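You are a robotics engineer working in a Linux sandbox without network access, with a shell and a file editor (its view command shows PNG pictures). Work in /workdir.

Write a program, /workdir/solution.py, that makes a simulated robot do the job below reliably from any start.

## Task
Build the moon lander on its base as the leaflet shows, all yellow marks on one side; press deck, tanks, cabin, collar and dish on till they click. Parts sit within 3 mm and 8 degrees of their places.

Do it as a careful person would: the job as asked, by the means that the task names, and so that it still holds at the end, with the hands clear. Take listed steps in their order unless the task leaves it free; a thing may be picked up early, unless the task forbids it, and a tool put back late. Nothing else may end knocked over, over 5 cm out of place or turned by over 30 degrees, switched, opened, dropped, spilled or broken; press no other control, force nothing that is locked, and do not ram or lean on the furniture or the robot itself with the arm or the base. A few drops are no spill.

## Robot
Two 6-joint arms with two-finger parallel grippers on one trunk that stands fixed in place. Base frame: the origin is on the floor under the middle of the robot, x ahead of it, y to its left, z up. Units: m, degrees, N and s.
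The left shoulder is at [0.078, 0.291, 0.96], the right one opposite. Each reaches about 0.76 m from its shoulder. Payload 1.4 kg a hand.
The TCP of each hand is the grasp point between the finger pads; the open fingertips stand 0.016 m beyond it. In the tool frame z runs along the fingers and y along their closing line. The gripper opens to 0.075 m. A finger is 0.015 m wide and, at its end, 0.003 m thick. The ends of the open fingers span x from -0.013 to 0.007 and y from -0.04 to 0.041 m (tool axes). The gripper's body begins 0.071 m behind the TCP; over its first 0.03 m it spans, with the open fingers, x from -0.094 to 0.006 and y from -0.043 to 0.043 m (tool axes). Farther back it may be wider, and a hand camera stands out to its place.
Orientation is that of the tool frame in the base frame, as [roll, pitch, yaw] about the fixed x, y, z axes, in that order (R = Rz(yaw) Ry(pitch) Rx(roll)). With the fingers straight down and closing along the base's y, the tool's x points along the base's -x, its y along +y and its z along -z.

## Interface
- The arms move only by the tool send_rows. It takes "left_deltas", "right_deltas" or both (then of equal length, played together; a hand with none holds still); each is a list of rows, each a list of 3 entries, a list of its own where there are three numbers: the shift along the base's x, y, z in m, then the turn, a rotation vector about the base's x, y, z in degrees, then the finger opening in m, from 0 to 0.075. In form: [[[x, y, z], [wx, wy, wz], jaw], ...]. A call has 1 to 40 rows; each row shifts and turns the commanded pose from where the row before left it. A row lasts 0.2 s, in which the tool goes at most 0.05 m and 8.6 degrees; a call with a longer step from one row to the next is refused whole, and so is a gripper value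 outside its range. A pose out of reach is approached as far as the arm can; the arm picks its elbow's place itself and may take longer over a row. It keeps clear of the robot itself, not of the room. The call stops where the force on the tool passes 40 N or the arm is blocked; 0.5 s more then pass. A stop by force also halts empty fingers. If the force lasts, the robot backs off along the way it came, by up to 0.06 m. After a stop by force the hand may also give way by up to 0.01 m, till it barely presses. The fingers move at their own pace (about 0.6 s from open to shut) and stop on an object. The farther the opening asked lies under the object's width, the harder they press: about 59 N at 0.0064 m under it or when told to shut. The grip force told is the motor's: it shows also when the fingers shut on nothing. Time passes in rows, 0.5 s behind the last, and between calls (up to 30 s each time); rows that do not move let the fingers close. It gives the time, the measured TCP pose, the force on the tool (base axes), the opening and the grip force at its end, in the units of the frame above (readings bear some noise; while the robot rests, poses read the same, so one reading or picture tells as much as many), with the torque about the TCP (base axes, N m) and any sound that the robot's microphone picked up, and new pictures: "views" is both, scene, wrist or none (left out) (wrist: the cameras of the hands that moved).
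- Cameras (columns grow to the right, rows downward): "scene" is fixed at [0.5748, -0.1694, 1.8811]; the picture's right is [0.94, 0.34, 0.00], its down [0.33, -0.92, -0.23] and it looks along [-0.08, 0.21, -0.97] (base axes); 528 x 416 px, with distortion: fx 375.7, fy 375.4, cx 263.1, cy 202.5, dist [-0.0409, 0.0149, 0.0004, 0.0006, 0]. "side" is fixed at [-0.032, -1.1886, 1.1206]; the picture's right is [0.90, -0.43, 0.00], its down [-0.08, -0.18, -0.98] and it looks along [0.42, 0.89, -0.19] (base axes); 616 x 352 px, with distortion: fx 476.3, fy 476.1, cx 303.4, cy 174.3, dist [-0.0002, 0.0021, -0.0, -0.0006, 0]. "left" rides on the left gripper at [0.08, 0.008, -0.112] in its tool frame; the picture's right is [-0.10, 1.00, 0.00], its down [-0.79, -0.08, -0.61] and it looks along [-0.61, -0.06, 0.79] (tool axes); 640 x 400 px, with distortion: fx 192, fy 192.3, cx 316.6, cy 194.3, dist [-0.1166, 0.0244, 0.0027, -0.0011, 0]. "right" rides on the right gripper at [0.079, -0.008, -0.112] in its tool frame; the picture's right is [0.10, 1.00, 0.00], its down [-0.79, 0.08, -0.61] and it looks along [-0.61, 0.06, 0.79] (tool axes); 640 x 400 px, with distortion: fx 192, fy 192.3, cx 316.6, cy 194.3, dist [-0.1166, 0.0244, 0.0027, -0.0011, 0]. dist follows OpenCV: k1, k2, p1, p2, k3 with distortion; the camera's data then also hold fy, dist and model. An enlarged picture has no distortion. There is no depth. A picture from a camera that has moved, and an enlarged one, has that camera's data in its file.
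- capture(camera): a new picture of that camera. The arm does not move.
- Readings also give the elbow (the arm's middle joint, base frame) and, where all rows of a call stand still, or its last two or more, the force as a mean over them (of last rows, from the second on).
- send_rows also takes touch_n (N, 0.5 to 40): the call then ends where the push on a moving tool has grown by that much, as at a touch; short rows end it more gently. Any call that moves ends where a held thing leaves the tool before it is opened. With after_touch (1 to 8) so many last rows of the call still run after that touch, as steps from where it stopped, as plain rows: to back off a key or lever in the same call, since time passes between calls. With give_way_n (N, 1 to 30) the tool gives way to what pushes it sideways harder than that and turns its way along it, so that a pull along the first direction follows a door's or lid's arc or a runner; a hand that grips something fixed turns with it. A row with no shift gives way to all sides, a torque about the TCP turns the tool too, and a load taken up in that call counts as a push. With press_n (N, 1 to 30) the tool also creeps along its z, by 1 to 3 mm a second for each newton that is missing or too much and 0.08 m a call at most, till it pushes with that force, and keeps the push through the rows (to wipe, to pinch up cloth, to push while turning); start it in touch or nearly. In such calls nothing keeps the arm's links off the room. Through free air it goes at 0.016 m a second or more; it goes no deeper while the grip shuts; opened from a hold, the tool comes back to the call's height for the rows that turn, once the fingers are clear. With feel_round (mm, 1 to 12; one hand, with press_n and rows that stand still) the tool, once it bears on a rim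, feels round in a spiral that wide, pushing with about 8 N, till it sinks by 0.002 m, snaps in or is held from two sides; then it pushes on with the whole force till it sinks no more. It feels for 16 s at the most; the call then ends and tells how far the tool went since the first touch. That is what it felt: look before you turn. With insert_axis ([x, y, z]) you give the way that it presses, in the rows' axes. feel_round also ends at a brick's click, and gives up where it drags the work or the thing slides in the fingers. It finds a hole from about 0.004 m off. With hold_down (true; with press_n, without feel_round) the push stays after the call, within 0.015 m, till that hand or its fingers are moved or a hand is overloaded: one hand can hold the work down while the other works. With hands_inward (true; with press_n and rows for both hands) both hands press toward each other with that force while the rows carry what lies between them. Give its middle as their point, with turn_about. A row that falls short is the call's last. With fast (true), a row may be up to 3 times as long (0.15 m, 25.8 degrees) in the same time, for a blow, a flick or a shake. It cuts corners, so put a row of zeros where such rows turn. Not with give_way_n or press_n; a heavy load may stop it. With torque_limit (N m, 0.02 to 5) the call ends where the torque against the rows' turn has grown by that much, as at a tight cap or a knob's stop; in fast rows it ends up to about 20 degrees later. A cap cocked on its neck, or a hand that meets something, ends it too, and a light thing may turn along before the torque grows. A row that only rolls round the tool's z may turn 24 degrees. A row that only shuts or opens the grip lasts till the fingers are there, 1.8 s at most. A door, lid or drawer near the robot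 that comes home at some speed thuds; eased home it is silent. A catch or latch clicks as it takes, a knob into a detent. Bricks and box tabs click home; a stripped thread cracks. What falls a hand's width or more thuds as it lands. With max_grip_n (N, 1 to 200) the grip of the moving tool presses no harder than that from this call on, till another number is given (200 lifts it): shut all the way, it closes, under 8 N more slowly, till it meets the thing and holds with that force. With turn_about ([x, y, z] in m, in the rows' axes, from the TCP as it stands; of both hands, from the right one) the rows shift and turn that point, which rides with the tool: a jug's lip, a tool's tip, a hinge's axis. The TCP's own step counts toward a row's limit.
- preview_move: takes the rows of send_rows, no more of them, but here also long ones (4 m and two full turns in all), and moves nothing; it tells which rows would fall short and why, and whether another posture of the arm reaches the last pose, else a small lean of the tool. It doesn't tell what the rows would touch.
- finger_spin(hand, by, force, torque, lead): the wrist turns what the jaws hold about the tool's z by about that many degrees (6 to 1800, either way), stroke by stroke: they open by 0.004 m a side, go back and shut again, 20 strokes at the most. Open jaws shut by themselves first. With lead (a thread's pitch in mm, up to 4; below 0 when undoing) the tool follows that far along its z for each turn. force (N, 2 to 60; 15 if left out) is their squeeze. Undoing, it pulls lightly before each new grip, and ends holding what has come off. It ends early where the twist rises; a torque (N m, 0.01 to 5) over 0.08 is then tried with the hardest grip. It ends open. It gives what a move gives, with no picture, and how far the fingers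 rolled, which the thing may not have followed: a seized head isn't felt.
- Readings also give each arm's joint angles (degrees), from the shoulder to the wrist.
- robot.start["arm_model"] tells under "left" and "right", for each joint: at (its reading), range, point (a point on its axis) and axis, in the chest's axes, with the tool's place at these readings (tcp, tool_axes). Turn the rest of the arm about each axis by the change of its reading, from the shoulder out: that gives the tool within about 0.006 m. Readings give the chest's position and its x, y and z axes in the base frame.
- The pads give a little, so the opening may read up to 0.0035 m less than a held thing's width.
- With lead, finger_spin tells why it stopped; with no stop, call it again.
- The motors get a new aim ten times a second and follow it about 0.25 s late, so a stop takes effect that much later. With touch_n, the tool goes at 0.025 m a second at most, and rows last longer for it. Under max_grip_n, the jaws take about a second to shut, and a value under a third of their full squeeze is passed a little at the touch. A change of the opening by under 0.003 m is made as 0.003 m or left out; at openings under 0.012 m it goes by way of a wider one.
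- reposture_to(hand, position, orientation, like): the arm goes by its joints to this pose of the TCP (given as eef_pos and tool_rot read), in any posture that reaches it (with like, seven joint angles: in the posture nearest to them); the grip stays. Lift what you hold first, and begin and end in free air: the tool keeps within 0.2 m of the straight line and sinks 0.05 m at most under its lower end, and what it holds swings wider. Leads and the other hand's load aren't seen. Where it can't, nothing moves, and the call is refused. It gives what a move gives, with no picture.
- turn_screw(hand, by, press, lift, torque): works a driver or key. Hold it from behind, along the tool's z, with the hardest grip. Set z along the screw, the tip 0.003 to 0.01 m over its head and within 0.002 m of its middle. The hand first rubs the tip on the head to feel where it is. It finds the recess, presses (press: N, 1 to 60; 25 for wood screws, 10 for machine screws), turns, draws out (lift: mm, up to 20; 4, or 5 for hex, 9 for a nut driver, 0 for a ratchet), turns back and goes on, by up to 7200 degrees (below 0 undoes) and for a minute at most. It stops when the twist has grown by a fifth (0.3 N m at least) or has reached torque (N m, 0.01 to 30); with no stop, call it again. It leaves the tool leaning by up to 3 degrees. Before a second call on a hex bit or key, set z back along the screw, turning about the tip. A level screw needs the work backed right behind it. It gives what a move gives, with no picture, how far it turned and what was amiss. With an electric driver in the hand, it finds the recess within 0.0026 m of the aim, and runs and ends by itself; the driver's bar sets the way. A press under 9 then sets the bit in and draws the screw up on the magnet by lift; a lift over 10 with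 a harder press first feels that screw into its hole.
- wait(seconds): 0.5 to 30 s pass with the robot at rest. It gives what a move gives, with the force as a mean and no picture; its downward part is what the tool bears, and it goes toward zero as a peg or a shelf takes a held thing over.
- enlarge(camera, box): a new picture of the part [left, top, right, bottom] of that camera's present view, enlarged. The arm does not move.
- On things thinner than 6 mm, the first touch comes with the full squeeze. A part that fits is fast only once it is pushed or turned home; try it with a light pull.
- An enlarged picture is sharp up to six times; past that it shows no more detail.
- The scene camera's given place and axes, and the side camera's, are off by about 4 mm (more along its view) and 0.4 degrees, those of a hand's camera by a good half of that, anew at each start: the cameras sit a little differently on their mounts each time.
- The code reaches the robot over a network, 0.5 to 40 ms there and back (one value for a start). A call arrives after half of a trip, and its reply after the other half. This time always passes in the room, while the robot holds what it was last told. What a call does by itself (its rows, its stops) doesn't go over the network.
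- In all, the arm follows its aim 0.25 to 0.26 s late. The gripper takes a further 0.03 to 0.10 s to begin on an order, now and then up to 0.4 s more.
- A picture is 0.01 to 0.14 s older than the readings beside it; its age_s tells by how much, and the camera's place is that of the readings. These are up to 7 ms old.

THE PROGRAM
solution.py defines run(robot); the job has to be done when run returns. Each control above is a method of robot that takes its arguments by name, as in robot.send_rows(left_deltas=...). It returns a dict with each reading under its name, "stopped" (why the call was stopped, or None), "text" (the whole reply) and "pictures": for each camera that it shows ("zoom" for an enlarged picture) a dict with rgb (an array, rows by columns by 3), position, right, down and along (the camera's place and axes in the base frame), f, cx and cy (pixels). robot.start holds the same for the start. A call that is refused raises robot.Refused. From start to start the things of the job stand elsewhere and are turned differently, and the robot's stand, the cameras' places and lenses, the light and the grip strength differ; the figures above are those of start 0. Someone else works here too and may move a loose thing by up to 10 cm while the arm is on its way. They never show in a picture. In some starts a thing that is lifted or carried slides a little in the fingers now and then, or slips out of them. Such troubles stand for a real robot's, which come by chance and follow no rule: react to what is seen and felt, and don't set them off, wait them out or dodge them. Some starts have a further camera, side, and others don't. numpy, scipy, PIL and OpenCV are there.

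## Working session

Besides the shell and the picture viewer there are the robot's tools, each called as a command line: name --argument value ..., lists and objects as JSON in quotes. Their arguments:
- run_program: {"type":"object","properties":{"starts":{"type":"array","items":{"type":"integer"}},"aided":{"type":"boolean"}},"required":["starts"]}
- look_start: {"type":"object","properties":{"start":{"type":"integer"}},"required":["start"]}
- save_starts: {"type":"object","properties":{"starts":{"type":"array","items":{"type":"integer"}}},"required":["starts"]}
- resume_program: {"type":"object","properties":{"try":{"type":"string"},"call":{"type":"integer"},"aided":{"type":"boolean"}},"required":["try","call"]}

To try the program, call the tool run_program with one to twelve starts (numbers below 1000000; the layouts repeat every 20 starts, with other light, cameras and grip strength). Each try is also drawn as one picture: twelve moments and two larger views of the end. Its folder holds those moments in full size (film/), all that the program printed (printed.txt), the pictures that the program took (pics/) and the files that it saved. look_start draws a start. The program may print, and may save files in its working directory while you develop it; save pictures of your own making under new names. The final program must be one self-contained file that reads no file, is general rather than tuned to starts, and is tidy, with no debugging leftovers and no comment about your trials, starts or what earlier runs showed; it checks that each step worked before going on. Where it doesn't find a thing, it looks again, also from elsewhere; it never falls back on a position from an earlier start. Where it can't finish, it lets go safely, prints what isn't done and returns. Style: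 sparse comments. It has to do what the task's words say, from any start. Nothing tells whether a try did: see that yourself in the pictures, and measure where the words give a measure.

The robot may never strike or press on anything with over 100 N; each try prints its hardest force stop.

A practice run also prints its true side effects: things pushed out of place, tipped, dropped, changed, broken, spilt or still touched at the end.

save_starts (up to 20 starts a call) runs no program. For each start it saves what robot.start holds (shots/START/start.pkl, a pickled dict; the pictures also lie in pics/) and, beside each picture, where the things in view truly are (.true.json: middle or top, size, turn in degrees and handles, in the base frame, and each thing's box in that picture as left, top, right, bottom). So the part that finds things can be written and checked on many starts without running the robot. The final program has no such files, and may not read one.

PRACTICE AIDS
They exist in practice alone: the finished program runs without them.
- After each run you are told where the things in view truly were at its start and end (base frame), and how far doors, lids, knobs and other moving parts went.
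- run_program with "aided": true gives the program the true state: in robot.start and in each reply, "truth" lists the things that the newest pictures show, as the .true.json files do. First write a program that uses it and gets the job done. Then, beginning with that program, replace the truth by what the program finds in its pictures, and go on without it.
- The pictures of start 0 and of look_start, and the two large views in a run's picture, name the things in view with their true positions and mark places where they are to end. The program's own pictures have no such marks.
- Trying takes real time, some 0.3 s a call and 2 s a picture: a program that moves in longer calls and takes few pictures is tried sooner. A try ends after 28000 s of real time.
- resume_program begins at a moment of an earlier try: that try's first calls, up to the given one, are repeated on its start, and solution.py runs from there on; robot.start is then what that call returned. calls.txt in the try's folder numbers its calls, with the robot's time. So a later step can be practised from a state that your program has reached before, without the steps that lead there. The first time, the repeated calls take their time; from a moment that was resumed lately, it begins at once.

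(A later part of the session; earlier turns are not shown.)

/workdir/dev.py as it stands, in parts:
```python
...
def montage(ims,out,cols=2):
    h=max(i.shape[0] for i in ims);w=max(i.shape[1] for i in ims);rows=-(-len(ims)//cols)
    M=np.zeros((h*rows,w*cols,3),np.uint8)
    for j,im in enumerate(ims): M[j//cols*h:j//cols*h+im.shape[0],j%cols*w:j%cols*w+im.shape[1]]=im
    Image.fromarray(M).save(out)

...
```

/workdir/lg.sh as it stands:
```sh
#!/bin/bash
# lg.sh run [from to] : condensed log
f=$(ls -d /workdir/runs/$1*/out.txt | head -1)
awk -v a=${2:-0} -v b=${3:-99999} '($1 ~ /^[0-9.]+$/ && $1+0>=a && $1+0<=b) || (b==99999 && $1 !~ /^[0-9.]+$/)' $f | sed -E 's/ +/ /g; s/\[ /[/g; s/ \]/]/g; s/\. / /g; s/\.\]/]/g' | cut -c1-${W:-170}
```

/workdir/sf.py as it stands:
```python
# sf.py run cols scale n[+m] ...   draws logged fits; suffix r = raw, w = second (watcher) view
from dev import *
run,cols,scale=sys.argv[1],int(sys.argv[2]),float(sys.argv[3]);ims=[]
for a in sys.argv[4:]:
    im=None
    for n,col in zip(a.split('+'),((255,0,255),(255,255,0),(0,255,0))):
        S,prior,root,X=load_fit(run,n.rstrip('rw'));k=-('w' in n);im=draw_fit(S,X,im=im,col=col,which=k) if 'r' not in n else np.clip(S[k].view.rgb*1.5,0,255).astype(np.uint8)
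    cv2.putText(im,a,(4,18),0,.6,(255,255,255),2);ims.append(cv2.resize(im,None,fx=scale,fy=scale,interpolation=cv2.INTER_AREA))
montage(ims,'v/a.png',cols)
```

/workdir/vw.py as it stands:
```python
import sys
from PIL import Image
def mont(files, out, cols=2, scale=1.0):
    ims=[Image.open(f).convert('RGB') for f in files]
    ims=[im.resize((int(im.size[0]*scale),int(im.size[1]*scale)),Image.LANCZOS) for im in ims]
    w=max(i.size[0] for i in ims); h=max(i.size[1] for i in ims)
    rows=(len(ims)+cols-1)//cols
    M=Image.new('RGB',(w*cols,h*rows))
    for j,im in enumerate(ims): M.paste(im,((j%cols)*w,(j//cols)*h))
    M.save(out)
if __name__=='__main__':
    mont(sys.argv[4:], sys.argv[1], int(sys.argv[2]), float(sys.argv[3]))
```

```bash
cd /workdir; python sf.py 016_start27 2 0.6 651 652r; cp v/a.png v/b.png; python sf.py 016_start22 4 0.6 488 489 490 491; python vw.py v/c.png 1 1 v/b.png v/a.png; ./lg.sh 016_start22 530 575 | grep "settle\|follow" | cut -c1-130
```

```text
 538.5 follow left step [93.81 3.43 36.82 -88.76 -23.98 -106.91] miss [-0.11 1.31 -0.3 0.35 -0.03 -0.05]
 541.0 follow left step [4.02 3.75 -8.16 8.16 6.2 -8.29] miss [-0.06 0.66 -0.15 0.11 0.03 -0.05]
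 541.0 settle [-0.8 0.8 3.5] [0.5 -1.6 -1.6]
 542.5 follow left step [0.07 -0.68 0.13 0 0 0] miss [0.07 -0.91 -0.14 0.04 0.03 -0.05]
 542.5 settle [-0.1 -1.1 -7] [1.5 -0.3 -1.7]
 544.0 follow left step [0 0.91 0.12 0 0 0] miss [0.26 0.42 -0.1 -0.03 0.01 0.08]
 544.0 settle [1 2.4 1.5] [0.7 -1.3 -1.3]
 545.5 follow left step [-0.41 -0.43 0.11 0 0 0] miss [0.1 -0.4 0.08 -0.05 0.08 -0.04]
 545.5 settle [0.5 -0.3 -2.3] [1.1 -0.8 -1.7]
 547.1 follow left step [0 0.39 0 0 0 0] miss [-0 0.12 0.04 -0.09 -0.05 0.07]
 549.1 follow left step [1.69 4.09 -0.19 -4.93 1.82 -0.03] miss [-0.14 0.4 -0.35 0.45 0.13 -0.08]
 549.1 settle [-1.4 -0.2 1.9] [0.7 -1.7 -2]
 550.7 follow left step [0.19 -0.43 0.16 0 0 0] miss [0.03 -0.1 -0.15 -0.03 0.07 0.09]
 550.7 settle [-0.7 0 -2] [1 -1.3 -1.9]
 552.2 follow left step [0 0.09 0.16 0 0 0] miss [-0.16 0.3 0.1 0.13 -0.14 -0.13]
 552.2 settle [0.5 0.2 3.1] [0.5 -1.8 -1.7]
 553.8 follow left step [0 -0.29 -0.15 0 0 0] miss [0.01 -0.05 -0.54 -0.16 0.09 0.1]
 553.8 settle [-2.7 0.3 -5.2] [1.3 -1 -2]
 555.3 follow left step [0 0 0.62 0 0 0] miss [0.09 -0.04 0 0.06 0.04 0.03]
 555.3 settle [0.4 0.2 -0.8] [0.8 -1.3 -2]
 556.9 follow left step [-0.11 0.12 0 0 0 0] miss [0.1 -0.11 0.09 -0.14 0.1 -0.01]
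 556.9 settle [0.4 0.2 -0.5] [0.8 -1.3 -2]
 558.4 follow left step [0 0.1 0 0 0 0] miss [0.06 -0.1 0 -0.01 0.06 0.03]
 558.4 settle [0.3 0 -0.5] [0.8 -1.3 -2.1]
 560.0 follow left step [0 0.1 0 0 0 0] miss [0.1 -0.1 -0 0 -0 -0]
 560.0 settle [0.7 0.5 -0.6] [0.8 -1.3 -2]
 561.5 follow left step [-0.21 0.1 0 0 0 0] miss [0.15 0.49 -0.05 0.11 -0.01 -0]
 566.2 follow right step [-3.64 -3.03 -3.16 8.33 -1.71 -3.88] miss [0.13 -0.25 0.79 -0.87 0.17 0.36]
 574.5 follow right step [-83.41 -23.55 6.44 33.32 35.83 97.92] miss [0.16 -1.16 0.29 -0.53 -0.44 -0.71]
```

View /workdir/v/c.png

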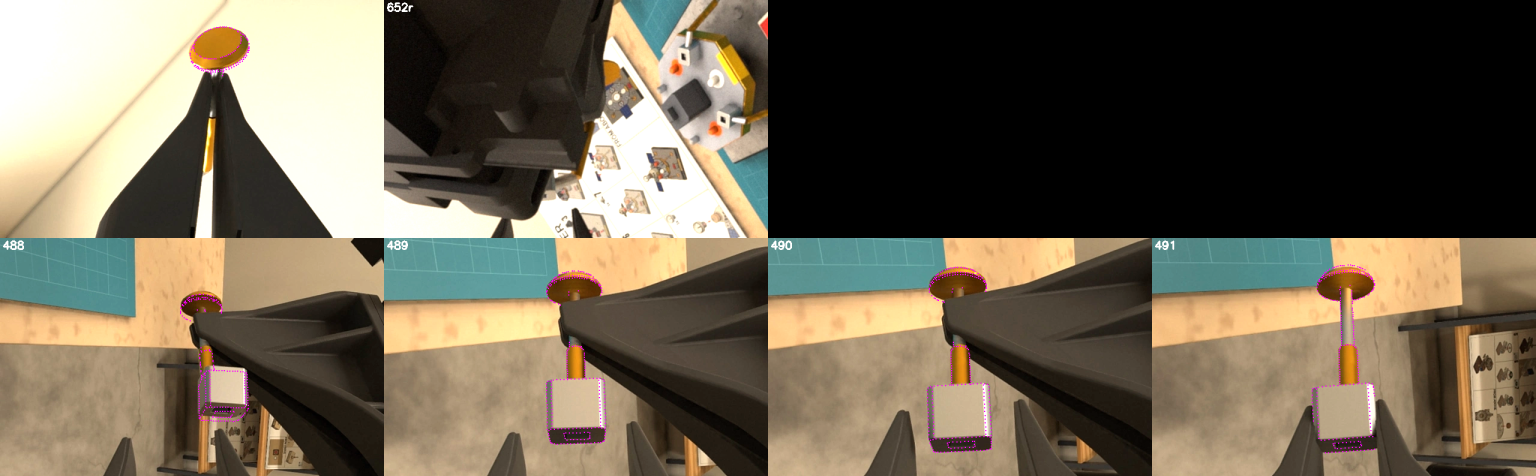

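```bash
cd /workdir; ls runs/016_start25/dbg/surv*jpg runs/016_start27/dbg/surv*jpg; python - <<'E'
from dev import *
a=cv2.imread('runs/016_start25/dbg/survey606.jpg');b=cv2.imread(sorted(glob.glob('runs/016_start27/dbg/survey?.jpg'))[0]);print(a.shape)
montage([a[150:750,1150:1933,::-1],cv2.resize(b[100:850,:,::-1],None,fx=.8,fy=.8,interpolation=cv2.INTER_AREA)],'v/a.png',1)
E
./lg.sh 016_start27 0 10 | grep found
```

```text
runs/016_start25/dbg/survey6.jpg
runs/016_start25/dbg/survey605.jpg
runs/016_start25/dbg/survey620.jpg
runs/016_start25/dbg/survey79.jpg
runs/016_start27/dbg/survey253.jpg
runs/016_start27/dbg/survey6.jpg
 6.8 found base 1.81 [0.82 0.98 0] [1.19] [1.81]
 6.8 found rack 1.59 [0.8 0.79 0] [0.63] [1.59]
 6.8 found deck 1.64 [0.75 0.88 0] [1.09 -0.07] [1.64]
 6.8 found cabin 1.56 [0.69 0.87 0] [0.94 -0.19] [1.56]
 6.8 found wing 1.84 [0.85 0.99 0] [0.58 0.25 0.23 0.09 1.27 0.21 0.4 1.11 0.27 0.26] [1.84]
 6.8 found wing 1.73 [0.83 0.9 0] [0.58 0.25 0.23 0.09 0.21 0.4 1.11 0.27 0.26] [1.73]
 6.8 found bell 1.46 [0.71 0.76 0] [0.23 0.19 0.26 -0.03 0.85 0.24 0.03 -0.03] [1.46]
 6.8 found dish 1.73 [0.75 0.98 0] [-0.15 -0.12 0.45 0.22 0.24 0.24 0.22 1.08 0.74 0.29 0.34] [1.73]
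 6.8 found orange tank 1.66 [0.77 0.88 0] [-0.24 -0.32 0.09 0.06 0.84 -0.29 -0.46 -0.28 -0.23 -0.46 -0.09 -0.31 0.81 -0.19] [1.66]
 6.8 found orange tank 1.54 [0.77 0.76 0] [-0.24 -0.32 0.09 0.06 -0.29 -0.46 -0.28 -0.23 -0.46 -0.09 -0.31 0.81 -0.19] [1.54]
 6.8 found white tank 1.78 [0.83 0.95 0] [-0.2 -0.25 0.57 0.16 0.25 -0.22 0.25 0.14 -0.29 0.93 0.25 0.38] [1.78]
 6.8 found white tank 0.69 [0.36 0.32 0] [-0.2 -0.25 0.57 0.16 0.25 -0.22 0.25 0.14 -0.29 0.25 0.38] [0.69, 0.49]
 6.8 found rover 1.62 [0.79 0.83 0] [-0.04 0.28 0.39 0.43 0.64 0.41 0.34] [1.62]
 6.8 found collar 1.37 [0.86 0.59 0.08] [-0.08 -0.11 0.89 -0.01 -0.16 -0.36 -0.15 -0.37 -0.16 -0.2] [1.37]
 6.8 found leg 1.53 [0.68 0.85 0] [-0.08 -0.03 0.73 0.42 0.71 0.82 0.31] [1.27, 0.79, 1.49, 1.53]
 6.8 found leg 1.49 [0.7 0.79 0] [-0.08 -0.03 0.73 0.42 0.71 0.31] [1.27, 0.79, 1.49]
 6.8 found leg 1.27 [0.66 0.61 0] [-0.08 -0.03 0.73 0.42 0.31] [1.27, 0.79]
 6.8 found leg 0.8 [0.38 0.49 0.08] [-0.08 -0.03 0.42 0.42 0.31] [0.49, 0.79, 0.8][ WARN:0@0.374] global loadsave.cpp:275 findDecoder imread_('runs/016_start25/dbg/survey606.jpg'): can't open/read file: check file path/integrity
Traceback (most recent call last):
  File "<stdin>", line 2, in <module>
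AttributeError: 'NoneType' object has no attribute 'shape'
```

View /workdir/v/a.png

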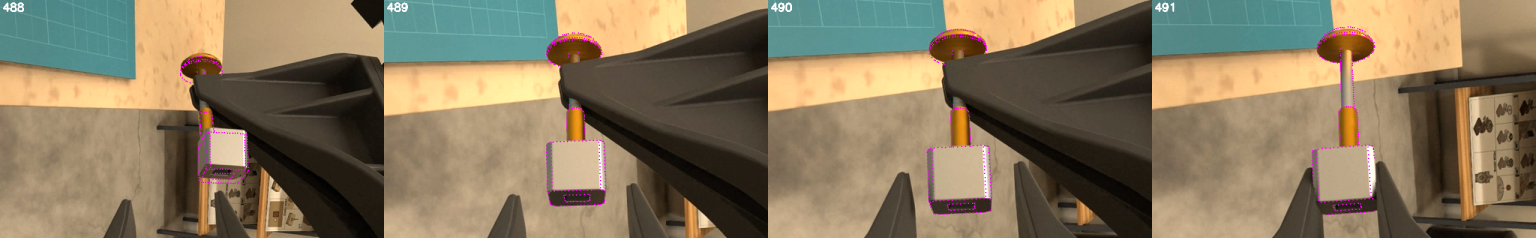

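```bash
cd /workdir; python - <<'E'
from dev import *
a=cv2.imread('runs/016_start25/dbg/survey605.jpg');b=cv2.imread('runs/016_start27/dbg/survey6.jpg');print(a.shape)
montage([a[200:750,1150:1933,::-1],cv2.resize(b[100:850,:,::-1],None,fx=.75,fy=.75,interpolation=cv2.INTER_AREA)],'v/a.png',1)
E
```

```text
(900, 1933, 3)
```

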